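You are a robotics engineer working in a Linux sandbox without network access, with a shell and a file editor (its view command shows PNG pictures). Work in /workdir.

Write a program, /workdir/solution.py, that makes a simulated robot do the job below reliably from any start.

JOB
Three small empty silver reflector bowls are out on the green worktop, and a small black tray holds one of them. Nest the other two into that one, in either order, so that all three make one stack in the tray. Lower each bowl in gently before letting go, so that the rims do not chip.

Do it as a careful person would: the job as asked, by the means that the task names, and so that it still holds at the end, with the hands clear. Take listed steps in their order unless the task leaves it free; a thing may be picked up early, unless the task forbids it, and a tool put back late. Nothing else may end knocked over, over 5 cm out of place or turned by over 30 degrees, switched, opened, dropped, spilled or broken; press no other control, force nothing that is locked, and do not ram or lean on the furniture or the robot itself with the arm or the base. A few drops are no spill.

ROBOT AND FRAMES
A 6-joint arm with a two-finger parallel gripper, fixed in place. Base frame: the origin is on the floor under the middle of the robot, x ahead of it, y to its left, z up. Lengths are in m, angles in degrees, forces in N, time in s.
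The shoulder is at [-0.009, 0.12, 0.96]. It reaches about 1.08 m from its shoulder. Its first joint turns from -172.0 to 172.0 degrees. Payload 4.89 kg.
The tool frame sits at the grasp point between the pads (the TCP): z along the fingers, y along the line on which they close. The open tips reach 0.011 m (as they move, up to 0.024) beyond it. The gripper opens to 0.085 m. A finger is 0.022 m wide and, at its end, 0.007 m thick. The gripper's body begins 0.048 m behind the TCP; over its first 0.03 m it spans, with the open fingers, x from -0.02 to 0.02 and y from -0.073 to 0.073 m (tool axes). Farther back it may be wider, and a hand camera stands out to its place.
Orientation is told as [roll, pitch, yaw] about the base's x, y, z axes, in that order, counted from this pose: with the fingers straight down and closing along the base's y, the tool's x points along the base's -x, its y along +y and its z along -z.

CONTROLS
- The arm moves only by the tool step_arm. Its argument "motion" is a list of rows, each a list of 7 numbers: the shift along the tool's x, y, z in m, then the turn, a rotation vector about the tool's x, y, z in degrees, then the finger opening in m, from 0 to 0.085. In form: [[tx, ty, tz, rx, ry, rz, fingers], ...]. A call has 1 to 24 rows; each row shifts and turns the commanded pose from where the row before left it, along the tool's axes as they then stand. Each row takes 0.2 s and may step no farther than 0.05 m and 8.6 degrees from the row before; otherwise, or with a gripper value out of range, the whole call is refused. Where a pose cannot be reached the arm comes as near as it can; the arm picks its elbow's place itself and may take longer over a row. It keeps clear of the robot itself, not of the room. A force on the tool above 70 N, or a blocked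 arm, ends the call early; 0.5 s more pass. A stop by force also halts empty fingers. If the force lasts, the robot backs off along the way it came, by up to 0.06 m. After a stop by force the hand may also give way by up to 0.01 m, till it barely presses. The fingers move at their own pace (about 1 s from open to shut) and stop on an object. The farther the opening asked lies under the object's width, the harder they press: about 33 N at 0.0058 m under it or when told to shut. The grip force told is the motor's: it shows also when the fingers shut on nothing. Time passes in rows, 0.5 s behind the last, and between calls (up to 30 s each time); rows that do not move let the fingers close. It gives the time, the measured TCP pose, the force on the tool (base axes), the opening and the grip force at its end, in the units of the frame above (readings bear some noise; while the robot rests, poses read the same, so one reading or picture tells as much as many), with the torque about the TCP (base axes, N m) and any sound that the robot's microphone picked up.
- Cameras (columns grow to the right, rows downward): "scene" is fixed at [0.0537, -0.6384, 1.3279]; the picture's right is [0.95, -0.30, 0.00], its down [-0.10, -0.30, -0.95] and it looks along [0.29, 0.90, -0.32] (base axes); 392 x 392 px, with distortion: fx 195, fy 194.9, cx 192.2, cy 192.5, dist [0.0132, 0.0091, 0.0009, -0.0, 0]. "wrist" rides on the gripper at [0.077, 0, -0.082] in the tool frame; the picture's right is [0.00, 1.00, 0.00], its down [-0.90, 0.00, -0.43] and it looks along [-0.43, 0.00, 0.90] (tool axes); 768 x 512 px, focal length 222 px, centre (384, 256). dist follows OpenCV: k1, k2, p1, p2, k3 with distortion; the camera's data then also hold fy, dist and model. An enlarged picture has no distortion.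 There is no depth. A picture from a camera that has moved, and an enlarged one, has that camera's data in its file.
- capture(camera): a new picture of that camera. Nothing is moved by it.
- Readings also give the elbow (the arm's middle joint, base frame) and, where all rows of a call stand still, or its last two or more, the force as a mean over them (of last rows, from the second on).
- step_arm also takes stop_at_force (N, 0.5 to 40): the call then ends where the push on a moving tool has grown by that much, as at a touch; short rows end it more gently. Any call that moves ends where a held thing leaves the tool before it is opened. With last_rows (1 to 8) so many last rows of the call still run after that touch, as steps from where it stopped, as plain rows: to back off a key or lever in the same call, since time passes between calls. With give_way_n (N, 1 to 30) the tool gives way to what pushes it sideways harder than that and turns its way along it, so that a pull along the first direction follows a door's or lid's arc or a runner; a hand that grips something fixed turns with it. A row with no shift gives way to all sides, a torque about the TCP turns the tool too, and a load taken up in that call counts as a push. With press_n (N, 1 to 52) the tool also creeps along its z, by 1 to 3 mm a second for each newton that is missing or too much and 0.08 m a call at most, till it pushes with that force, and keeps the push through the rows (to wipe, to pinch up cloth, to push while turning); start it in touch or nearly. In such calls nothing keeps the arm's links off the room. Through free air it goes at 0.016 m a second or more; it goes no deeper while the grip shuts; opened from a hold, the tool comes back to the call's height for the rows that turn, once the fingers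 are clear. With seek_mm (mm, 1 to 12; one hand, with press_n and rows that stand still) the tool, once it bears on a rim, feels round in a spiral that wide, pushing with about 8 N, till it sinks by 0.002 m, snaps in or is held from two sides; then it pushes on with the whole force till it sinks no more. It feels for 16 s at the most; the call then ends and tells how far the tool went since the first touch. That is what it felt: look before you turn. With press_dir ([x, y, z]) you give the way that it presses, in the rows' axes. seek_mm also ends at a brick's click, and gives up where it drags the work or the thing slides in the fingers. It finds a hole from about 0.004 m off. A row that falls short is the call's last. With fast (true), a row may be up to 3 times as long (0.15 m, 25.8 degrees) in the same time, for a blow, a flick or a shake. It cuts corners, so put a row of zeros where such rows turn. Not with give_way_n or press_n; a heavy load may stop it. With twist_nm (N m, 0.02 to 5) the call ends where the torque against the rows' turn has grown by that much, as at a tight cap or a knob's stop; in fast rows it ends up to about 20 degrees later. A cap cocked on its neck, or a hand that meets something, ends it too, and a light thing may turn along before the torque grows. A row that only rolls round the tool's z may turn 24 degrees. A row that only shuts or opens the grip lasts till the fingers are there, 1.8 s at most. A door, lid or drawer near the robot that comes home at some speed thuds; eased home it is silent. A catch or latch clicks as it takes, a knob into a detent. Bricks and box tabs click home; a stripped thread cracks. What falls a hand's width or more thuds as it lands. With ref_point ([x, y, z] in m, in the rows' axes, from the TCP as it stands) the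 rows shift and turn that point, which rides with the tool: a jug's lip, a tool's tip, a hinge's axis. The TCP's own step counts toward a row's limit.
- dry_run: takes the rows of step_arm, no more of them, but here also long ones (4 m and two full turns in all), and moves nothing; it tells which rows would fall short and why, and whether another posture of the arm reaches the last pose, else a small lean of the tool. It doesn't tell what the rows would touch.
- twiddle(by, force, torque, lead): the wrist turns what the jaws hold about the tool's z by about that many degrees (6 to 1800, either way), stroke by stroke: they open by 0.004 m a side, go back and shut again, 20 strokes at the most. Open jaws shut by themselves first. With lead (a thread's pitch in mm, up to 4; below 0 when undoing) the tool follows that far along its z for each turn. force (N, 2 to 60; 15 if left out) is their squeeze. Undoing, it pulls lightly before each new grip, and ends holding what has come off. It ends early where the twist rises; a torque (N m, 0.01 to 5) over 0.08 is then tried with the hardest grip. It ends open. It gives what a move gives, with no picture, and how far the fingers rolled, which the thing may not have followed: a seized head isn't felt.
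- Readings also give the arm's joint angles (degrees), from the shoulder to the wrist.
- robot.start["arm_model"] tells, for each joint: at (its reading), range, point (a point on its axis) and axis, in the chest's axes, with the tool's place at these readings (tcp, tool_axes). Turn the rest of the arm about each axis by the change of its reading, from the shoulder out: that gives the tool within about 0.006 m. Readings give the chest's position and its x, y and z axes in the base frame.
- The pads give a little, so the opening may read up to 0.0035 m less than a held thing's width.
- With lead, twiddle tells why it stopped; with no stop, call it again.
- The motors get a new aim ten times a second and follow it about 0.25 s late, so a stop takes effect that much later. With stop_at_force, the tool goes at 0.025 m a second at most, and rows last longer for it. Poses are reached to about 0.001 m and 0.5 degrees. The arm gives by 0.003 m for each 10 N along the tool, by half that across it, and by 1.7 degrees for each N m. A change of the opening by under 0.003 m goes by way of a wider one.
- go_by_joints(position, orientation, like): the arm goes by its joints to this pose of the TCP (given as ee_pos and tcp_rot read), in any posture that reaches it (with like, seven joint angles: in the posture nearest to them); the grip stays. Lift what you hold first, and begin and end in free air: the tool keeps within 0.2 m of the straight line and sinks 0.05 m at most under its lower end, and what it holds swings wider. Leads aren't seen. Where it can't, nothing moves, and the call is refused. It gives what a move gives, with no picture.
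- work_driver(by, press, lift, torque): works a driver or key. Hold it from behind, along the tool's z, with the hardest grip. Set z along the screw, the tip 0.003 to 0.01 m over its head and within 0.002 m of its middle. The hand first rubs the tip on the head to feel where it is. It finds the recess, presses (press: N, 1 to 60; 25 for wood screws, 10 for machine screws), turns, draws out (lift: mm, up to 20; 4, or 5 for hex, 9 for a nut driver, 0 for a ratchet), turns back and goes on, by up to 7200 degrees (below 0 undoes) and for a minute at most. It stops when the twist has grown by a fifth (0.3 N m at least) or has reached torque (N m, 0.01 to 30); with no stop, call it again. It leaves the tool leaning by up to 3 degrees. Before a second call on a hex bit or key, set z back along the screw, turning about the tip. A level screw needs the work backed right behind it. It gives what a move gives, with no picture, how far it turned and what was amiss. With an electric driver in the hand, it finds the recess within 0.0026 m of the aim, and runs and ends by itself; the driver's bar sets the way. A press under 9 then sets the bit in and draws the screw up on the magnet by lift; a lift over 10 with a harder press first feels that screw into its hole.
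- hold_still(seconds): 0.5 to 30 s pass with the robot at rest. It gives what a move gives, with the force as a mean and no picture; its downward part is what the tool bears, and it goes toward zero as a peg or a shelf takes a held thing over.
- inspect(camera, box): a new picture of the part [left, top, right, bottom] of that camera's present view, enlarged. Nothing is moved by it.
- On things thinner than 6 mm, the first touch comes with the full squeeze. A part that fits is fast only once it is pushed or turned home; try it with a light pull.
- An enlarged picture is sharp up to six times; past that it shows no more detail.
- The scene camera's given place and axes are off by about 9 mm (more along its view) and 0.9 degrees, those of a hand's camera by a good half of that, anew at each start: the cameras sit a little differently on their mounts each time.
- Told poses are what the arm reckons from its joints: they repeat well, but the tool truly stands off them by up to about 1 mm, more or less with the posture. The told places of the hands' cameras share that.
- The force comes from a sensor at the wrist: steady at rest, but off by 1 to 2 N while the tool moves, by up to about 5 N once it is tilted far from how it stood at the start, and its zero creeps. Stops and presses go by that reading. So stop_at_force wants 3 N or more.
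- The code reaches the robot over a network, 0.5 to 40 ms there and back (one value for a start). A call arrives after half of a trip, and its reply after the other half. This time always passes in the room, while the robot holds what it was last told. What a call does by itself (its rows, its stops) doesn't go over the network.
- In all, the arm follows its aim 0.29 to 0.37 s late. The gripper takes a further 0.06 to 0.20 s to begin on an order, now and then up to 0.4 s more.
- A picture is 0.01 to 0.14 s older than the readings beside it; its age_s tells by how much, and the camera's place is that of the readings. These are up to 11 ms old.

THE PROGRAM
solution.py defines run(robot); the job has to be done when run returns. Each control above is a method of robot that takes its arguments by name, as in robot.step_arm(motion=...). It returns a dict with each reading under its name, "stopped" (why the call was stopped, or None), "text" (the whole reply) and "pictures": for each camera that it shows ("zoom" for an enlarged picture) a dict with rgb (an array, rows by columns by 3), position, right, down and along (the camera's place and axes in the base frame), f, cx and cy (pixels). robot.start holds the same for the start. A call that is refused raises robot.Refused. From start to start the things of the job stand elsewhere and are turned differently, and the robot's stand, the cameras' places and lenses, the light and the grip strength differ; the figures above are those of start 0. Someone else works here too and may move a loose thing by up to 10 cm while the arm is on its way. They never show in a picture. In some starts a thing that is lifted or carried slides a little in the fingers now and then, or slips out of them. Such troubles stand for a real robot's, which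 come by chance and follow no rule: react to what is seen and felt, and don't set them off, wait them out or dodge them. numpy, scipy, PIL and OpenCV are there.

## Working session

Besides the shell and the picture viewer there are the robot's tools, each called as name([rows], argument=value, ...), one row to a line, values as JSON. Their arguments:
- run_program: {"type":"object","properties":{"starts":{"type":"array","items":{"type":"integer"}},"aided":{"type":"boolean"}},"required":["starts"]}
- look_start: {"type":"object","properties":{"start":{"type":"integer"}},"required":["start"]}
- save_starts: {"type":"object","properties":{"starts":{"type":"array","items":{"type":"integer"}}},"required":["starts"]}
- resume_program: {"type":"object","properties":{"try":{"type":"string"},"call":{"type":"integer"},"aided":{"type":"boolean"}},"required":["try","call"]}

Start 0 reads:
time: 0.0
ee_pos: [0.3327, 0.3101, 1.01]
tcp_rot: [0.0, 0.0, 0.0]
contact_force: [0.0, 0.0, 0.0]
wrist_torque: [0.0, 0.0, 0.0]
finger_gap: 0.0851
grip_force: 0.0
joint angles: [29.8, -11.0, 0.0, 119.6, 108.6, 90.0, 29.8]
elbow: [-0.014, -0.0342, 1.3772]
chest position: [0.0001, -0.0001, 0.9601]
chest axes: [[1.0, 0.0, 0.0], [0.0, 1.0, 0.0], [0.0, 0.0, 1.0]]
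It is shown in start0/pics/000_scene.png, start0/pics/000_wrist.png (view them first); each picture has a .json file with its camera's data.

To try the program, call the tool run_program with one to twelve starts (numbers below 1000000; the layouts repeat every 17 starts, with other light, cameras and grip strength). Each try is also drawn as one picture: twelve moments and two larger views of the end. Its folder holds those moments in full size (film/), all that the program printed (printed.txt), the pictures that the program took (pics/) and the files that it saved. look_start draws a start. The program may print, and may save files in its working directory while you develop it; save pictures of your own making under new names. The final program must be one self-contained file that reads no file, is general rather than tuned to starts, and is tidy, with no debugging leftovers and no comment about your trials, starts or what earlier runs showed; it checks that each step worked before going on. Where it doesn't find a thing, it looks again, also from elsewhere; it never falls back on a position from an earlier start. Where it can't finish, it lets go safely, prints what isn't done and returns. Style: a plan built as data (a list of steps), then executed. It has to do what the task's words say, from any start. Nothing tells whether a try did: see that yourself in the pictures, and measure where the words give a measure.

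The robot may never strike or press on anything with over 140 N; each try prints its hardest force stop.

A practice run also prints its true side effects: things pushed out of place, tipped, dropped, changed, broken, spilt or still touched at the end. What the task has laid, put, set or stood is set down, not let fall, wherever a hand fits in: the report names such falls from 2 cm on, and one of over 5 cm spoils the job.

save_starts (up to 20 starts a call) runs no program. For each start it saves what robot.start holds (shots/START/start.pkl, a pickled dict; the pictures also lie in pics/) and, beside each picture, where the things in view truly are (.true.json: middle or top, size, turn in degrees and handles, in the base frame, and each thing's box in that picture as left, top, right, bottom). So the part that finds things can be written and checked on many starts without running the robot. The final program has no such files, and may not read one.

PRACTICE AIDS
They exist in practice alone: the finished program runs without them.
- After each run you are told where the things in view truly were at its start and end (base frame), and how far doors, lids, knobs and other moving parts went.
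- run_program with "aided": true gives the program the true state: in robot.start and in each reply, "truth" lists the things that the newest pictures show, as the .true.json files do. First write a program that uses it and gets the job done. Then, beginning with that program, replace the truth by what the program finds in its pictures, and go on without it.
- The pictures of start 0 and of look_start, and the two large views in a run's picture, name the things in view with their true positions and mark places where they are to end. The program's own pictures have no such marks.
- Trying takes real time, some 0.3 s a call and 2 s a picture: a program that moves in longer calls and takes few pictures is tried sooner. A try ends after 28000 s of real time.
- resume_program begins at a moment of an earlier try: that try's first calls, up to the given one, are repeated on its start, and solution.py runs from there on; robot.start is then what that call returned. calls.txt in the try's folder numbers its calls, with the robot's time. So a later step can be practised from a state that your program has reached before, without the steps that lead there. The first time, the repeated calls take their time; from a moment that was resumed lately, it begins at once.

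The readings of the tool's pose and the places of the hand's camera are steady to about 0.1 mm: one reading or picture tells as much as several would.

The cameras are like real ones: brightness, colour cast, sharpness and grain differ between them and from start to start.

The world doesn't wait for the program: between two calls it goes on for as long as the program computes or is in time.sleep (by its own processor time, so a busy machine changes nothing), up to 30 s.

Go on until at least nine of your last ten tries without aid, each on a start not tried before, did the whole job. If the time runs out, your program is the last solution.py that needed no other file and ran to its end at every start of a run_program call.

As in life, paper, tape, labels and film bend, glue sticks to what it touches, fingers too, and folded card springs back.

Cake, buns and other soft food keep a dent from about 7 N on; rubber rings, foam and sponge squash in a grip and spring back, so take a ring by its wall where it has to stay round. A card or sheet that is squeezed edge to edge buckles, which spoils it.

```bash
cd /workdir; ls -laR . | head -50; for f in start0/pics/*.json; do echo $f; cat $f; echo; done; nproc; free -g; python3 -c "import cv2, scipy, numpy, sys; print(cv2.__version__, scipy.__version__, numpy.__version__, sys.version)"
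```

```text
.:
total 16
drwxr-xr-x  4 agent agent 4096 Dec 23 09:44 .
drwxr-xr-x 22 root  root  4096 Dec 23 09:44 ..
drwxr-xr-x  2 agent agent 4096 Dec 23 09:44 pics
drwxr-xr-x  3 agent agent 4096 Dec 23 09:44 start0

./pics:
total 8
drwxr-xr-x 2 agent agent 4096 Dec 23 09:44 .
drwxr-xr-x 4 agent agent 4096 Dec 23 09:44 ..

./start0:
total 12
drwxr-xr-x 3 agent agent 4096 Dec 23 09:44 .
drwxr-xr-x 4 agent agent 4096 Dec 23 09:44 ..
drwxr-xr-x 2 agent agent 4096 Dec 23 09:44 pics

./start0/pics:
total 748
drwxr-xr-x 2 agent agent   4096 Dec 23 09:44 .
drwxr-xr-x 3 agent agent   4096 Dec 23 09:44 ..
-rw-r--r-- 1 agent agent    274 Jan  1  1970 000_scene.json
-rw-r--r-- 1 agent agent 247942 Jan  1  1970 000_scene.png
-rw-r--r-- 1 agent agent    195 Jan  1  1970 000_wrist.json
-rw-r--r-- 1 agent agent 497647 Jan  1  1970 000_wrist.png
start0/pics/000_scene.json
{"position": [0.0537, -0.6384, 1.3279], "right": [0.9533, -0.3019, 0.0], "down": [-0.0957, -0.3024, -0.9484], "along": [0.2863, 0.9041, -0.3172], "f": 195.0, "cx": 192.2, "cy": 192.5, "fy": 194.9, "dist": [0.0132, 0.0091, 0.0009, -0.0, 0], "model": "radial", "age_s": 0.023}
start0/pics/000_wrist.json
{"position": [0.2554, 0.3106, 1.0918], "right": [0.0005, 1.0, 0.0015], "down": [0.9026, -0.0011, 0.4305], "along": [0.4305, 0.0011, -0.9026], "f": 222.2, "cx": 384.0, "cy": 256.0, "age_s": 0.043}
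2
               total        used        free      shared  buff/cache   available
Mem:               3           0           3           0           0           3
Swap:              0           0           0
4.12.0 1.16.1 2.3.5 3.13.15 (main, Aug  5 2026, 12:25:43) [GCC 15.3.0]
```

View /workdir/start0/pics/000_scene.png

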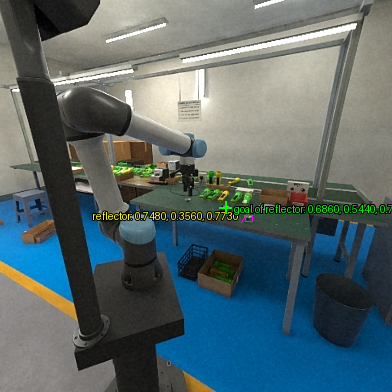

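View /workdir/start0/pics/000_wrist.png

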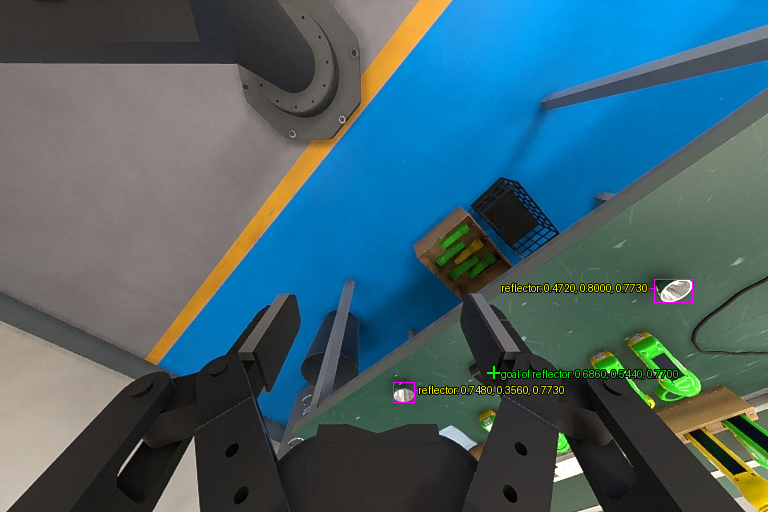

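save_starts(starts=[0,1,2,3,4,5,6,7,8,9,10,11,12,13,14,15,16])

```text
shots/0: start.pkl, pics/000_scene.true.json, pics/000_wrist.true.json
shots/1: start.pkl, pics/000_scene.true.json, pics/000_wrist.true.json
shots/2: start.pkl, pics/000_scene.true.json, pics/000_wrist.true.json
shots/3: start.pkl, pics/000_scene.true.json, pics/000_wrist.true.json
shots/4: start.pkl, pics/000_scene.true.json, pics/000_wrist.true.json
shots/5: start.pkl, pics/000_scene.true.json, pics/000_wrist.true.json
shots/6: start.pkl, pics/000_scene.true.json, pics/000_wrist.true.json
shots/7: start.pkl, pics/000_scene.true.json, pics/000_wrist.true.json
shots/8: start.pkl, pics/000_scene.true.json, pics/000_wrist.true.json
shots/9: start.pkl, pics/000_scene.true.json, pics/000_wrist.true.json
shots/10: start.pkl, pics/000_scene.true.json, pics/000_wrist.true.json
shots/11: start.pkl, pics/000_scene.true.json, pics/000_wrist.true.json
shots/12: start.pkl, pics/000_scene.true.json, pics/000_wrist.true.json
shots/13: start.pkl, pics/000_scene.true.json, pics/000_wrist.true.json
shots/14: start.pkl, pics/000_scene.true.json, pics/000_wrist.true.json
shots/15: start.pkl, pics/000_scene.true.json, pics/000_wrist.true.json
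shots/16: start.pkl, pics/000_scene.true.json, pics/000_wrist.true.json
```

```bash
cd /workdir; ls shots/0/pics; cat shots/0/pics/*.true.json; python3 -c "
import pickle, numpy as np
d=pickle.load(open('shots/0/start.pkl','rb'))
def show(d,ind=0):
    for k,v in d.items():
        if isinstance(v,dict):
            print(' '*ind,k); show(v,ind+2)
        elif isinstance(v,np.ndarray): print(' '*ind,k,v.shape,v.dtype, v if v.size<10 else '')
        else: print(' '*ind,k,repr(v))
show(d)
import json
for s in range(17):
    d=pickle.load(open(f'shots/{s}/start.pkl','rb'))
    print(s,d['ee_pos'],d['tcp_rot'],d['pictures']['scene']['position'],d['pictures']['wrist']['f'],d['pictures']['wrist']['rgb'].shape)
    for c in ['scene','wrist']:
        print('   ',c,open(f'shots/{s}/pics/000_{c}.true.json').read().replace('\n','')[:900])
"
```

```text
000_scene.json
000_scene.png
000_scene.true.json
000_wrist.json
000_wrist.png
000_wrist.true.json
{"time_s": 0.0, "things": [{"name": "reflector", "centre": [0.472, 0.8, 0.773], "size": [0.046, 0.046, 0.026], "yaw": -2.0, "tilt": 0, "foot_top_z": [0.76, 0.786]}, {"name": "reflector", "centre": [0.748, 0.356, 0.773], "size": [0.046, 0.046, 0.026], "yaw": 65.0, "tilt": 0, "foot_top_z": [0.76, 0.786], "box": [245, 215, 252, 221]}]}{"time_s": 0.0, "things": [{"name": "reflector", "centre": [0.472, 0.8, 0.773], "size": [0.046, 0.046, 0.026], "yaw": -2.0, "tilt": 0, "foot_top_z": [0.76, 0.786], "box": [654, 279, 692, 302]}, {"name": "reflector", "centre": [0.748, 0.356, 0.773], "size": [0.046, 0.046, 0.026], "yaw": 65.0, "tilt": 0, "foot_top_z": [0.76, 0.786], "box": [393, 382, 414, 402]}]} stopped None
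 text 'time: 0.0\nee_pos: [0.3327, 0.3101, 1.01]\ntcp_rot: [0.0, 0.0, 0.0]\ncontact_force: [0.0, 0.0, 0.0]\nwrist_torque: [0.0, 0.0, 0.0]\nfinger_gap: 0.0851\ngrip_force: 0.0\njoint angles: [29.8, -11.0, 0.0, 119.6, 108.6, 90.0, 29.8]\nelbow: [-0.014, -0.0342, 1.3772]\nchest position: [0.0001, -0.0001, 0.9601]\nchest axes: [[1.0, 0.0, 0.0], [0.0, 1.0, 0.0], [0.0, 0.0, 1.0]]'
 time 0.0
 ee_pos [0.3327, 0.3101, 1.01]
 tcp_rot [0.0, 0.0, 0.0]
 contact_force [0.0, 0.0, 0.0]
 wrist_torque [0.0, 0.0, 0.0]
 finger_gap 0.0851
 grip_force 0.0
 joint angles [29.8, -11.0, 0.0, 119.6, 108.6, 90.0, 29.8]
 elbow [-0.014, -0.0342, 1.3772]
 chest position [0.0001, -0.0001, 0.9601]
 chest axes [[1.0, 0.0, 0.0], [0.0, 1.0, 0.0], [0.0, 0.0, 1.0]]
 pictures
   scene
     position (3,) float64 [ 0.0537 -0.6384  1.3279]
     right (3,) float64 [ 0.9533 -0.3019  0.    ]
     down (3,) float64 [-0.0957 -0.3024 -0.9484]
     along (3,) float64 [ 0.2863  0.9041 -0.3172]
     f 195.0
     cx 192.2
     cy 192.5
     fy 194.9
     dist (5,) float64 [ 0.0132  0.0091  0.0009 -0.      0.    ]
     model 'radial'
     age_s 0.023
     rgb (392, 392, 3) uint8 
   wrist
     position (3,) float64 [0.2554 0.3106 1.0918]
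     right (3,) float64 [5.0e-04 1.0e+00 1.5e-03]
     down (3,) float64 [ 0.9026 -0.0011  0.4305]
     along (3,) float64 [ 0.4305  0.0011 -0.9026]
     f 222.2
     cx 384.0
     cy 256.0
     age_s 0.043
     rgb (512, 768, 3) uint8 
 arm_model
   at [29.75, -10.96, 0.0, 119.58, 108.62, 89.99, 29.77]
   range [[-170.0, 170.0], [-95.0, 112.0], [0.0, 0.0], [2.0, 164.0], [-66.0, 273.0], [-170.0, 170.0], [-175.0, 175.0]]
   point [[0.06, 0.0, 0.0], [-0.0085, 0.1198, 0.0], [-0.0085, 0.1198, 0.0], [-0.0136, -0.034, 0.4173], [0.3089, 0.1503, 0.2921], [0.2459, 0.2606, 0.2921], [0.3327, 0.3102, 0.1921]]
   axis [[0.0, 0.0, 1.0], [-0.4963, 0.8682, 0.0], [0.0, 0.0, 0.0], [-0.4963, 0.8682, 0.0], [0.4963, -0.8682, 0.0], [-0.8682, -0.4963, 0.0001], [-0.0001, 0.0001, -1.0]]
   slides [False, False, False, False, False, False, False]
   tcp [0.3327, 0.3102, 0.05]
   tool_axes [[-1.0, 0.0002, 0.0001], [0.0002, 1.0, 0.0001], [-0.0001, 0.0001, -1.0]]
0 [0.3327, 0.3101, 1.01] [0.0, 0.0, 0.0] [ 0.0537 -0.6384  1.3279] 222.2 (512, 768, 3)
    scene {"time_s": 0.0, "things": [{"name": "reflector", "centre": [0.472, 0.8, 0.773], "size": [0.046, 0.046, 0.026], "yaw": -2.0, "tilt": 0, "foot_top_z": [0.76, 0.786]}, {"name": "reflector", "centre": [0.748, 0.356, 0.773], "size": [0.046, 0.046, 0.026], "yaw": 65.0, "tilt": 0, "foot_top_z": [0.76, 0.786], "box": [245, 215, 252, 221]}]}
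    wrist {"time_s": 0.0, "things": [{"name": "reflector", "centre": [0.472, 0.8, 0.773], "size": [0.046, 0.046, 0.026], "yaw": -2.0, "tilt": 0, "foot_top_z": [0.76, 0.786], "box": [654, 279, 692, 302]}, {"name": "reflector", "centre": [0.748, 0.356, 0.773], "size": [0.046, 0.046, 0.026], "yaw": 65.0, "tilt": 0, "foot_top_z": [0.76, 0.786], "box": [393, 382, 414, 402]}]}
1 [0.2184, 0.5636, 1.0911] [-0.1, 0.1, -0.1] [ 0.399  -0.4898  1.3243] 222.2 (512, 768, 3)
    scene {"time_s": 0.0, "things": [{"name": "reflector", "centre": [0.424, 0.715, 0.773], "size": [0.046, 0.046, 0.026], "yaw": 70.0, "tilt": 0, "foot_top_z": [0.76, 0.786], "box": [211, 153, 216, 157]}, {"name": "reflector", "centre": [0.686, 0.544, 0.777], "size": [0.046, 0.046, 0.026], "yaw": -45.0, "tilt": 0, "foot_top_z": [0.764, 0.79], "box": [250, 164, 257, 169]}, {"name": "reflector", "centre": [0.766, 0.384, 0.773], "size": [0.046, 0.046, 0.026], "yaw": 3.0, "tilt": 0, "foot_top_z": [0.76, 0.786], "box": [268, 177, 277, 185]}]}
    wrist {"time_s": 0.0, "things": [{"name": "reflector", "centre": [0.424, 0.715, 0.773], "size": [0.046, 0.046, 0.026], "yaw": 70.0, "tilt": 0, "foot_top_z": [0.76, 0.786], "box": [444, 289, 465, 307]}, {"name": "reflector", "centre": [0.686, 0.544, 0.777], "size": [0.046, 0.046, 0.026], "yaw": -45.0, "tilt": 0, "foot_top_z": [0.764, 0.79], "box": [369, 370, 386, 386]}, {"name": "reflector", "centre": [0.766, 0.384, 0.773], "size": [0.046, 0.046, 0.026], "yaw": 3.0, "tilt": 0, "foot_top_z": [0.76, 0.786], "box": [313, 387, 329, 402]}]}
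2 [0.0933, 0.5982, 1.0149] [0.1, 0.0, 0.0] [ 0.4023 -0.6383  1.4873] 222.2 (512, 768, 3)
    scene {"time_s": 0.0, "things": [{"name": "reflector", "centre": [0.498, 0.823, 0.773], "size": [0.046, 0.046, 0.026], "yaw": 159.0, "tilt": 0, "foot_top_z": [0.76, 0.786]}, {"name": "reflector", "centre": [0.722, 0.361, 0.773], "size": [0.046, 0.046, 0.026], "yaw": -57.0, "tilt": 0, "foot_top_z": [0.76, 0.786], "box": [205, 224, 210, 229]}]}
    wrist {"time_s": 0.0, "things": [{"name": "reflector", "centre": [0.498, 0.823, 0.773], "size": [0.046, 0.046, 0.026], "yaw": 159.0, "tilt": 0, "foot_top_z": [0.76, 0.786], "box": [475, 378, 497, 398]}, {"name": "reflector", "centre": [0.722, 0.361, 0.773], "size": [0.046, 0.046, 0.026], "yaw": -57.0, "tilt": 0, "foot_top_z": [0.76, 0.786], "box": [285, 433, 302, 451]}]}
3 [0.2481, 0.402, 1.1038] [0.1, 0.0, -0.1] [0.3989 0.6462 1.4798] 222.2 (512, 768, 3)
    scene {"time_s": 0.0, "things": [{"name": "reflector", "centre": [0.622, 0.68, 0.773], "size": [0.046, 0.046, 0.026], "yaw": -88.0, "tilt": 0, "foot_top_z": [0.76, 0.786], "box": [130, 267, 142, 280]}, {"name": "reflector", "centre": [0.686, 0.615, 0.777], "size": [0.046, 0.046, 0.026], "yaw": -45.0, "tilt": 0, "foot_top_z": [0.764, 0.79], "box": [110, 255, 122, 268]}, {"name": "reflector", "centre": [0.895, 0.499, 0.773], "size": [0.046, 0.046, 0.026], "yaw": -104.0, "tilt": 0, "foot_top_z": [0.76, 0.786], "box": [52, 242, 65, 254]}]}
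    wrist {"time_s": 0.0, "things": [{"name": "reflector", "centre": [0.622, 0.68, 0.773], "size": [0.046, 0.046, 0.026], "yaw": -88.0, "tilt": 0, "foot_top_z": [0.76, 0.786]}, {"name": "reflector", "centre": [0.686, 0.615, 0.777], "size": [0.046, 0.046, 0.026], "yaw": -45.0, "tilt": 0, "foot_top_z": [0.764, 0.79], "box": [457, 355, 475, 372]}, {"name": "reflector", "centre": [0.895, 0.499, 0.773], "size": [0.046, 0.046, 0.026], "yaw": -104.0, "tilt": 0, "foot_top_z": [0.76, 0.786], "box": [408, 402, 424, 417]}]}
4 [0.5606, -0.0012, 1.1001] [0.0, 0.0, 0.0] [0.2283 0.4958 1.3232] 222.2 (512, 768, 3)
    scene {"time_s": 0.0, "things": [{"name": "reflector", "centre": [0.5, 0.825, 0.773], "size": [0.046, 0.046, 0.026], "yaw": -15.0, "tilt": 0, "foot_top_z": [0.76, 0.786], "box": [52, 288, 72, 307]}, {"name": "reflector", "centre": [0.686, 0.615, 0.777], "size": [0.046, 0.046, 0.026], "yaw": -45.0, "tilt": 0, "foot_top_z": [0.764, 0.79], "box": [121, 220, 132, 229]}, {"name": "reflector", "centre": [0.778, 0.402, 0.773], "size": [0.046, 0.046, 0.026], "yaw": -75.0, "tilt": 0, "foot_top_z": [0.76, 0.786], "box": [160, 196, 168, 203]}]}
    wrist {"time_s": 0.0, "things": [{"name": "reflector", "centre": [0.5, 0.825, 0.773], "size": [0.046, 0.046, 0.026], "yaw": -15.0, "tilt": 0, "foot_top_z": [0.76, 0.786]}, {"name": "reflector", "centre": [0.686, 0.615, 0.777], "size": [0.046, 0.046, 0.026], "yaw": -45.0, "tilt": 0, "foot_top_z": [0.764, 0.79], "box": [671, 249, 704, 270]}, {"name": "reflector", "centre": [0.778, 0.402, 0.773], "size": [0.046, 0.046, 0.026], "yaw": -75.0, "tilt": 0, "foot_top_z": [0.76, 0.786], "box": [554, 287, 577, 305]}]}
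5 [0.5742, 0.131, 1.0575] [-0.1, 0.0, 0.0] [ 0.2257 -0.4891  1.3287] 222.2 (512, 768, 3)
    scene {"time_s": 0.0, "things": [{"name": "reflector", "centre": [0.746, 0.586, 0.773], "size": [0.046, 0.046, 0.026], "yaw": 121.0, "tilt": 0, "foot_top_z": [0.76, 0.786]}, {"name": "reflector", "centre": [0.65, 0.58, 0.777], "size": [0.046, 0.046, 0.026], "yaw": -45.0, "tilt": 0, "foot_top_z": [0.764, 0.79]}, {"name": "reflector", "centre": [0.555, 0.561, 0.773], "size": [0.046, 0.046, 0.026], "yaw": 161.0, "tilt": 0, "foot_top_z": [0.76, 0.786], "box": [165, 222, 171, 227]}]}
    wrist {"time_s": 0.0, "things": [{"name": "reflector", "centre": [0.746, 0.586, 0.773], "size": [0.046, 0.046, 0.026], "yaw": 121.0, "tilt": 0, "foot_top_z": [0.76, 0.786], "box": [601, 280, 630, 300]}, {"name": "reflector", "centre": [0.65, 0.58, 0.777], "size": [0.046, 0.046, 0.026], "yaw": -45.0, "tilt": 0, "foot_top_z": [0.764, 0.79], "box": [622, 232, 657, 257]}, {"name": "reflector", "centre": [0.555, 0.561, 0.773], "size": [0.046, 0.046, 0.026], "yaw": 161.0, "tilt": 0, "foot_top_z": [0.76, 0.786], "box": [636, 171, 676, 202]}]}
6 [-0.0115, 0.5997, 1.0537] [0.0, 0.0, 0.1] [ 0.0529 -0.4879  1.3293] 222.2 (512, 768, 3)
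    scene {"time_s": 0.0, "things": [{"name": "reflector", "centre": [0.615, 0.615, 0.777], "size": [0.046, 0.046, 0.026], "yaw": -45.0, "tilt": 0, "foot_top_z": [0.764, 0.79]}, {"name": "reflector", "centre": [0.665, 0.472, 0.773], "size": [0.046, 0.046, 0.026], "yaw": -176.0, "tilt": 0, "foot_top_z": [0.76, 0.786], "box": [237, 228, 244, 233]}]}
    wrist {"time_s": 0.0, "things": [{"name": "reflector", "centre": [0.615, 0.615, 0.777], "size": [0.046, 0.046, 0.026], "yaw": -45.0, "tilt": 0, "foot_top_z": [0.764, 0.79], "box": [380, 426, 397, 442]}, {"name": "reflector", "centre": [0.665, 0.472, 0.773], "size": [0.046, 0.046, 0.026], "yaw": -176.0, "tilt": 0, "foot_top_z": [0.76, 0.786], "box": [329, 434, 346, 451]}]}
7 [0.5575, -0.0326, 1.0475] [0.0, 0.0, 0.0] [0.0559 0.6442 1.4823] 222.2 (512, 768, 3)
    scene {"time_s": 0.0, "things": [{"name": "reflector", "centre": [0.481, 0.666, 0.773], "size": [0.046, 0.046, 0.026], "yaw": -169.0, "tilt": 0, "foot_top_z": [0.76, 0.786], "box": [109, 245, 120, 256]}, {"name": "reflector", "centre": [0.615, 0.544, 0.777], "size": [0.046, 0.046, 0.026], "yaw": -45.0, "tilt": 0, "foot_top_z": [0.764, 0.79], "box": [119, 208, 129, 216]}, {"name": "reflector", "centre": [0.622, 0.378, 0.773], "size": [0.046, 0.046, 0.026], "yaw": 66.0, "tilt": 0, "foot_top_z": [0.76, 0.786], "box": [149, 189, 158, 197]}]}
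    wrist {"time_s": 0.0, "things": [{"name": "reflector", "centre": [0.481, 0.666, 0.773], "size": [0.046, 0.046, 0.026], "yaw": -169.0, "tilt": 0, "foot_top_z": [0.76, 0.786]}, {"name": "reflector", "centre": [0.615, 0.544, 0.777], "size": [0.046, 0.046, 0.026], "yaw": -45.0, "tilt": 0, "foot_top_z": [0.764, 0.79], "box": [702, 230, 744, 255]}, {"name": "reflector", "centre": [0.622, 0.378, 0.773], "size": [0.046, 0.046, 0.026], "yaw": 66.0, "tilt": 0, "foot_top_z": [0.76, 0.786], "box": [605, 233, 639, 258]}]}
8 [0.2386, 0.4931, 1.0082] [0.0, 0.0, 0.0] [ 0.0569 -0.4915  1.3254] 222.2 (512, 768, 3)
    scene {"time_s": 0.0, "things": [{"name": "reflector", "centre": [0.593, 0.535, 0.773], "size": [0.046, 0.046, 0.026], "yaw": 65.0, "tilt": 0, "foot_top_z": [0.76, 0.786], "box": [154, 173, 161, 178]}, {"name": "reflector", "centre": [0.651, 0.58, 0.777], "size": [0.046, 0.046, 0.026], "yaw": -45.0, "tilt": 0, "foot_top_z": [0.764, 0.79], "box": [158, 168, 164, 172]}, {"name": "reflector", "centre": [0.692, 0.648, 0.773], "size": [0.046, 0.046, 0.026], "yaw": 56.0, "tilt": 0, "foot_top_z": [0.76, 0.786]}]}
    wrist {"time_s": 0.0, "things": [{"name": "reflector", "centre": [0.593, 0.535, 0.773], "size": [0.046, 0.046, 0.026], "yaw": 65.0, "tilt": 0, "foot_top_z": [0.76, 0.786], "box": [392, 371, 415, 392]}, {"name": "reflector", "centre": [0.651, 0.58, 0.777], "size": [0.046, 0.046, 0.026], "yaw": -45.0, "tilt": 0, "foot_top_z": [0.764, 0.79], "box": [413, 391, 434, 411]}, {"name": "reflector", "centre": [0.692, 0.648, 0.773], "size": [0.046, 0.046, 0.026], "yaw": 56.0, "tilt": 0, "foot_top_z": [0.76, 0.786], "box": [442, 400, 463, 420]}]}
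9 [0.5344, 0.1898, 1.0222] [0.0, 0.0, 0.0] [0.2265 0.6465 1.4816] 222.2 (512, 768, 3)
    scene {"time_s": 0.0, "things": [{"name": "reflector", "centre": [0.532, 0.807, 0.773], "size": [0.046, 0.046, 0.026], "yaw": -119.0, "tilt": 0, "foot_top_z": [0.76, 0.786], "box": [100, 262, 115, 277]}, {"name": "reflector", "centre": [0.651, 0.651, 0.777], "size": [0.046, 0.046, 0.026], "yaw": -45.0, "tilt": 0, "foot_top_z": [0.764, 0.79], "box": [133, 216, 145, 227]}, {"name": "reflector", "centre": [0.727, 0.492, 0.773], "size": [0.046, 0.046, 0.026], "yaw": -14.0, "tilt": 0, "foot_top_z": [0.76, 0.786], "box": [164, 188, 174, 197]}]}
    wrist {"time_s": 0.0, "things": [{"name": "reflector", "centre": [0.532, 0.807, 0.773], "size": [0.046, 0.046, 0.026], "yaw": -119.0, "tilt": 0, "foot_top_z": [0.76, 0.786]}, {"name": "reflector", "centre": [0.651, 0.651, 0.777], "size": [0.046, 0.046, 0.026], "yaw": -45.0, "tilt": 0, "foot_top_z": [0.764, 0.79], "box": [642, 272, 680, 296]}, {"name": "reflector", "centre": [0.727, 0.492, 0.773], "size": [0.046, 0.046, 0.026], "yaw": -14.0, "tilt": 0, "foot_top_z": [0.76, 0.786], "box": [536, 305, 563, 328]}]}
10 [0.3067, 0.5399, 1.0669] [0.0, 0.0, 0.0] [ 0.2267 -0.6391  1.3312] 222.2 (512, 768, 3)
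    scene {"time_s": 0.0, "things": [{"name": "reflector", "centre": [0.379, 0.899, 0.773], "size": [0.046, 0.046, 0.026], "yaw": 50.0, "tilt": 0, "foot_top_z": [0.76, 0.786]}, {"name": "reflector", "centre": [0.58, 0.58, 0.777], "size": [0.046, 0.046, 0.026], "yaw": -45.0, "tilt": 0, "foot_top_z": [0.764, 0.79], "box": [145, 251, 151, 255]}, {"name": "reflector", "centre": [0.481, 0.505, 0.773], "size": [0.046, 0.046, 0.026], "yaw": -175.0, "tilt": 0, "foot_top_z": [0.76, 0.786], "box": [134, 258, 141, 264]}, {"name": "bit box", "centre": [0.58, 0.58, 0.771], "size": [0.075, 0.06, 0.022], "yaw": -45.0, "tilt": 0, "foot_top_z": [0.76, 0.782], "box": [142, 251, 155, 258]}]}
    wrist {"time_s": 0.0, "things": [{"name": "reflector", "centre": [0.379, 0.899, 0.773], "size": [0.046, 0.046, 0.026], "yaw": 50.0, "tilt": 0, "foot_top_z": [0.76, 0.786], "box": [577, 227, 608, 252]}, {"name": "reflector", "centre": [0.58, 0.58, 0.777], "size": [0.046, 0.046, 0.026], "yaw": -45.0, "tilt": 0, "foot_top_z": [0.764, 0.79], "box": [395, 318, 417, 337]}, {"name": "reflector", "centre": [0.481, 0.505, 0.773], "size": [0.046, 0.046, 0.026], "yaw": -175.0, "tilt": 0, "foot_top_z": [0.76, 0.786], "box": [358, 279, 381, 299]}, {"name": "bit box", "centre": [0.58, 0.58, 0.771], "size": [0.075, 0.06, 0.022], "yaw": -45.0, "tilt": 0, "foot_top_z": [0.76, 0.782], "box": [384, 304, 427, 342]}]}
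11 [0.1831, 0.5198, 1.054] [0.0, 0.0, 0.0] [0.3993 0.6444 1.4805] 222.2 (512, 768, 3)
    scene {"time_s": 0.0, "things": [{"name": "reflector", "centre": [0.564, 0.614, 0.773], "size": [0.046, 0.046, 0.026], "yaw": -119.0, "tilt": 0, "foot_top_z": [0.76, 0.786], "box": [140, 269, 153, 284]}, {"name": "reflector", "centre": [0.651, 0.58, 0.777], "size": [0.046, 0.046, 0.026], "yaw": -45.0, "tilt": 0, "foot_top_z": [0.764, 0.79], "box": [117, 262, 130, 276]}, {"name": "reflector", "centre": [0.788, 0.339, 0.773], "size": [0.046, 0.046, 0.026], "yaw": -167.0, "tilt": 0, "foot_top_z": [0.76, 0.786], "box": [90, 206, 101, 217]}]}
    wrist {"time_s": 0.0, "things": [{"name": "reflector", "centre": [0.564, 0.614, 0.773], "size": [0.046, 0.046, 0.026], "yaw": -119.0, "tilt": 0, "foot_top_z": [0.76, 0.786], "box": [414, 355, 434, 374]}, {"name": "reflector", "centre": [0.651, 0.58, 0.777], "size": [0.046, 0.046, 0.026], "yaw": -45.0, "tilt": 0, "foot_top_z": [0.764, 0.79], "box": [398, 381, 417, 399]}, {"name": "reflector", "centre": [0.788, 0.339, 0.773], "size": [0.046, 0.046, 0.026], "yaw": -167.0, "tilt": 0, "foot_top_z": [0.76, 0.786], "box": [308, 411, 325, 428]}]}
12 [0.2259, 0.5092, 1.041] [0.1, 0.0, 0.1] [ 0.4053 -0.6385  1.4901] 222.2 (512, 768, 3)
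    scene {"time_s": 0.0, "things": [{"name": "reflector", "centre": [0.482, 0.601, 0.773], "size": [0.046, 0.046, 0.026], "yaw": -100.0, "tilt": 0, "foot_top_z": [0.76, 0.786], "box": [131, 255, 138, 261]}, {"name": "reflector", "centre": [0.651, 0.58, 0.777], "size": [0.046, 0.046, 0.026], "yaw": -45.0, "tilt": 0, "foot_top_z": [0.764, 0.79]}, {"name": "reflector", "centre": [0.817, 0.272, 0.773], "size": [0.046, 0.046, 0.026], "yaw": 44.0, "tilt": 0, "foot_top_z": [0.76, 0.786], "box": [186, 268, 192, 274]}]}
    wrist {"time_s": 0.0, "things": [{"name": "reflector", "centre": [0.482, 0.601, 0.773], "size": [0.046, 0.046, 0.026], "yaw": -100.0, "tilt": 0, "foot_top_z": [0.76, 0.786], "box": [420, 323, 443, 343]}, {"name": "reflector", "centre": [0.651, 0.58, 0.777], "size": [0.046, 0.046, 0.026], "yaw": -45.0, "tilt": 0, "foot_top_z": [0.764, 0.79], "box": [407, 377, 426, 396]}, {"name": "reflector", "centre": [0.817, 0.272, 0.773], "size": [0.046, 0.046, 0.026], "yaw": 44.0, "tilt": 0, "foot_top_z": [0.76, 0.786], "box": [293, 416, 307, 433]}]}
13 [0.4543, -0.0311, 1.0185] [-0.1, 0.0, 0.1] [0.224  0.4961 1.4805] 222.2 (512, 768, 3)
    scene {"time_s": 0.0, "things": [{"name": "reflector", "centre": [0.436, 0.766, 0.773], "size": [0.046, 0.046, 0.026], "yaw": 26.0, "tilt": 0, "foot_top_z": [0.76, 0.786], "box": [100, 269, 113, 282]}, {"name": "reflector", "centre": [0.721, 0.58, 0.777], "size": [0.046, 0.046, 0.026], "yaw": -45.0, "tilt": 0, "foot_top_z": [0.764, 0.79], "box": [105, 194, 115, 203]}, {"name": "reflector", "centre": [0.912, 0.406, 0.773], "size": [0.046, 0.046, 0.026], "yaw": 26.0, "tilt": 0, "foot_top_z": [0.76, 0.786], "box": [115, 154, 123, 161]}]}
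    wrist {"time_s": 0.0, "things": [{"name": "reflector", "centre": [0.436, 0.766, 0.773], "size": [0.046, 0.046, 0.026], "yaw": 26.0, "tilt": 0, "foot_top_z": [0.76, 0.786]}, {"name": "reflector", "centre": [0.721, 0.58, 0.777], "size": [0.046, 0.046, 0.026], "yaw": -45.0, "tilt": 0, "foot_top_z": [0.764, 0.79], "box": [688, 341, 721, 361]}, {"name": "reflector", "centre": [0.912, 0.406, 0.773], "size": [0.046, 0.046, 0.026], "yaw": 26.0, "tilt": 0, "foot_top_z": [0.76, 0.786]}]}
14 [0.5265, 0.2716, 1.0055] [0.0, 0.0, 0.0] [0.2272 0.6455 1.4824] 222.2 (512, 768, 3)
    scene {"time_s": 0.0, "things": [{"name": "reflector", "centre": [0.527, 0.622, 0.773], "size": [0.046, 0.046, 0.026], "yaw": 102.0, "tilt": 0, "foot_top_z": [0.76, 0.786], "box": [154, 251, 166, 263]}, {"name": "reflector", "centre": [0.721, 0.58, 0.777], "size": [0.046, 0.046, 0.026], "yaw": -45.0, "tilt": 0, "foot_top_z": [0.764, 0.79], "box": [145, 211, 154, 220]}, {"name": "reflector", "centre": [0.687, 0.665, 0.773], "size": [0.046, 0.046, 0.026], "yaw": 5.0, "tilt": 0, "foot_top_z": [0.76, 0.786], "box": [129, 226, 140, 236]}, {"name": "bit box", "centre": [0.721, 0.58, 0.771], "size": [0.075, 0.06, 0.022], "yaw": -45.0, "tilt": 0, "foot_top_z": [0.76, 0.782], "box": [141, 209, 159, 227]}]}
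    wrist {"time_s": 0.0, "things": [{"name": "reflector", "centre": [0.527, 0.622, 0.773], "size": [0.046, 0.046, 0.026], "yaw": 102.0, "tilt": 0, "foot_top_z": [0.76, 0.786], "box": [616, 198, 658, 231]}, {"name": "reflector", "centre": [0.721, 0.58, 0.777], "size": [0.046, 0.046, 0.026], "yaw": -45.0, "tilt": 0, "foot_top_z": [0.764, 0.79], "box": [546, 313, 575, 336]}, {"name": "reflector", "centre": [0.687, 0.665, 0.773], "size": [0.046, 0.046, 0.026], "yaw": 5.0, "tilt": 0, "foot_top_z": [0.76, 0.786], "box": [598, 296, 632, 320]}, {"name": "bit box", "centre": [0.721, 0.58, 0.771], "size": [0.075, 0.06, 0.022], "yaw": -45.0, "tilt": 0, "foot_top_z": [0.76, 0.782], "box": [524, 294, 584, 341]}]}
15 [0.0917, 0.6088, 1.081] [0.0, 0.0, 0.0] [ 0.4004 -0.4873  1.4906] 222.2 (512, 768, 3)
    scene {"time_s": 0.0, "things": [{"name": "reflector", "centre": [0.445, 0.815, 0.773], "size": [0.046, 0.046, 0.026], "yaw": -19.0, "tilt": 0, "foot_top_z": [0.76, 0.786]}, {"name": "reflector", "centre": [0.651, 0.58, 0.777], "size": [0.046, 0.046, 0.026], "yaw": -45.0, "tilt": 0, "foot_top_z": [0.764, 0.79], "box": [219, 273, 225, 278]}, {"name": "reflector", "centre": [0.569, 0.536, 0.773], "size": [0.046, 0.046, 0.026], "yaw": -54.0, "tilt": 0, "foot_top_z": [0.76, 0.786], "box": [208, 277, 215, 284]}]}
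    wrist {"time_s": 0.0, "things": [{"name": "reflector", "centre": [0.445, 0.815, 0.773], "size": [0.046, 0.046, 0.026], "yaw": -19.0, "tilt": 0, "foot_top_z": [0.76, 0.786], "box": [460, 343, 470, 360]}, {"name": "reflector", "centre": [0.651, 0.58, 0.777], "size": [0.046, 0.046, 0.026], "yaw": -45.0, "tilt": 0, "foot_top_z": [0.764, 0.79], "box": [363, 396, 379, 413]}, {"name": "reflector", "centre": [0.569, 0.536, 0.773], "size": [0.046, 0.046, 0.026], "yaw": -54.0, "tilt": 0, "foot_top_z": [0.76, 0.786], "box": [345, 375, 363, 392]}]}
16 [0.0264, 0.4378, 1.0365] [0.0, 0.0, 0.0] [0.2216 0.6442 1.4807] 222.2 (512, 768, 3)
    scene {"time_s": 0.0, "things": [{"name": "reflector", "centre": [0.567, 0.642, 0.773], "size": [0.046, 0.046, 0.026], "yaw": -81.0, "tilt": 0, "foot_top_z": [0.76, 0.786], "box": [94, 251, 107, 264]}, {"name": "reflector", "centre": [0.651, 0.58, 0.777], "size": [0.046, 0.046, 0.026], "yaw": -45.0, "tilt": 0, "foot_top_z": [0.764, 0.79], "box": [83, 230, 96, 242]}, {"name": "reflector", "centre": [0.61, 0.454, 0.773], "size": [0.046, 0.046, 0.026], "yaw": -158.0, "tilt": 0, "foot_top_z": [0.76, 0.786], "box": [109, 205, 120, 216]}]}
    wrist {"time_s": 0.0, "things": [{"name": "reflector", "centre": [0.567, 0.642, 0.773], "size": [0.046, 0.046, 0.026], "yaw": -81.0, "tilt": 0, "foot_top_z": [0.76, 0.786], "box": [457, 409, 475, 427]}, {"name": "reflector", "centre": [0.651, 0.58, 0.777], "size": [0.046, 0.046, 0.026], "yaw": -45.0, "tilt": 0, "foot_top_z": [0.764, 0.79], "box": [430, 430, 447, 445]}, {"name": "reflector", "centre": [0.61, 0.454, 0.773], "size": [0.046, 0.046, 0.026], "yaw": -158.0, "tilt": 0, "foot_top_z": [0.76, 0.786], "box": [383, 419, 400, 436]}]}
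```

```bash
cd /workdir; mkdir -p dev; python3 -c "
from PIL import Image
for name,rng in [('a',range(1,7)),('b',range(7,13)),('c',range(13,17))]:
    im=Image.new('RGB',(768*2,512*3))
    for i,s in enumerate(rng):
        im.paste(Image.open(f'shots/{s}/pics/000_wrist.png'),((i%2)*768,(i//2)*512))
    im.save(f'dev/w_{name}.png')
im=Image.new('RGB',(392*4,392*3))
for i,s in enumerate([1,3,4,5,7,9,10,11,13,14,15,16]):
    im.paste(Image.open(f'shots/{s}/pics/000_scene.png'),((i%4)*392,(i//4)*392))
im.save('dev/s.png')
"
```

```text
(no output)
```

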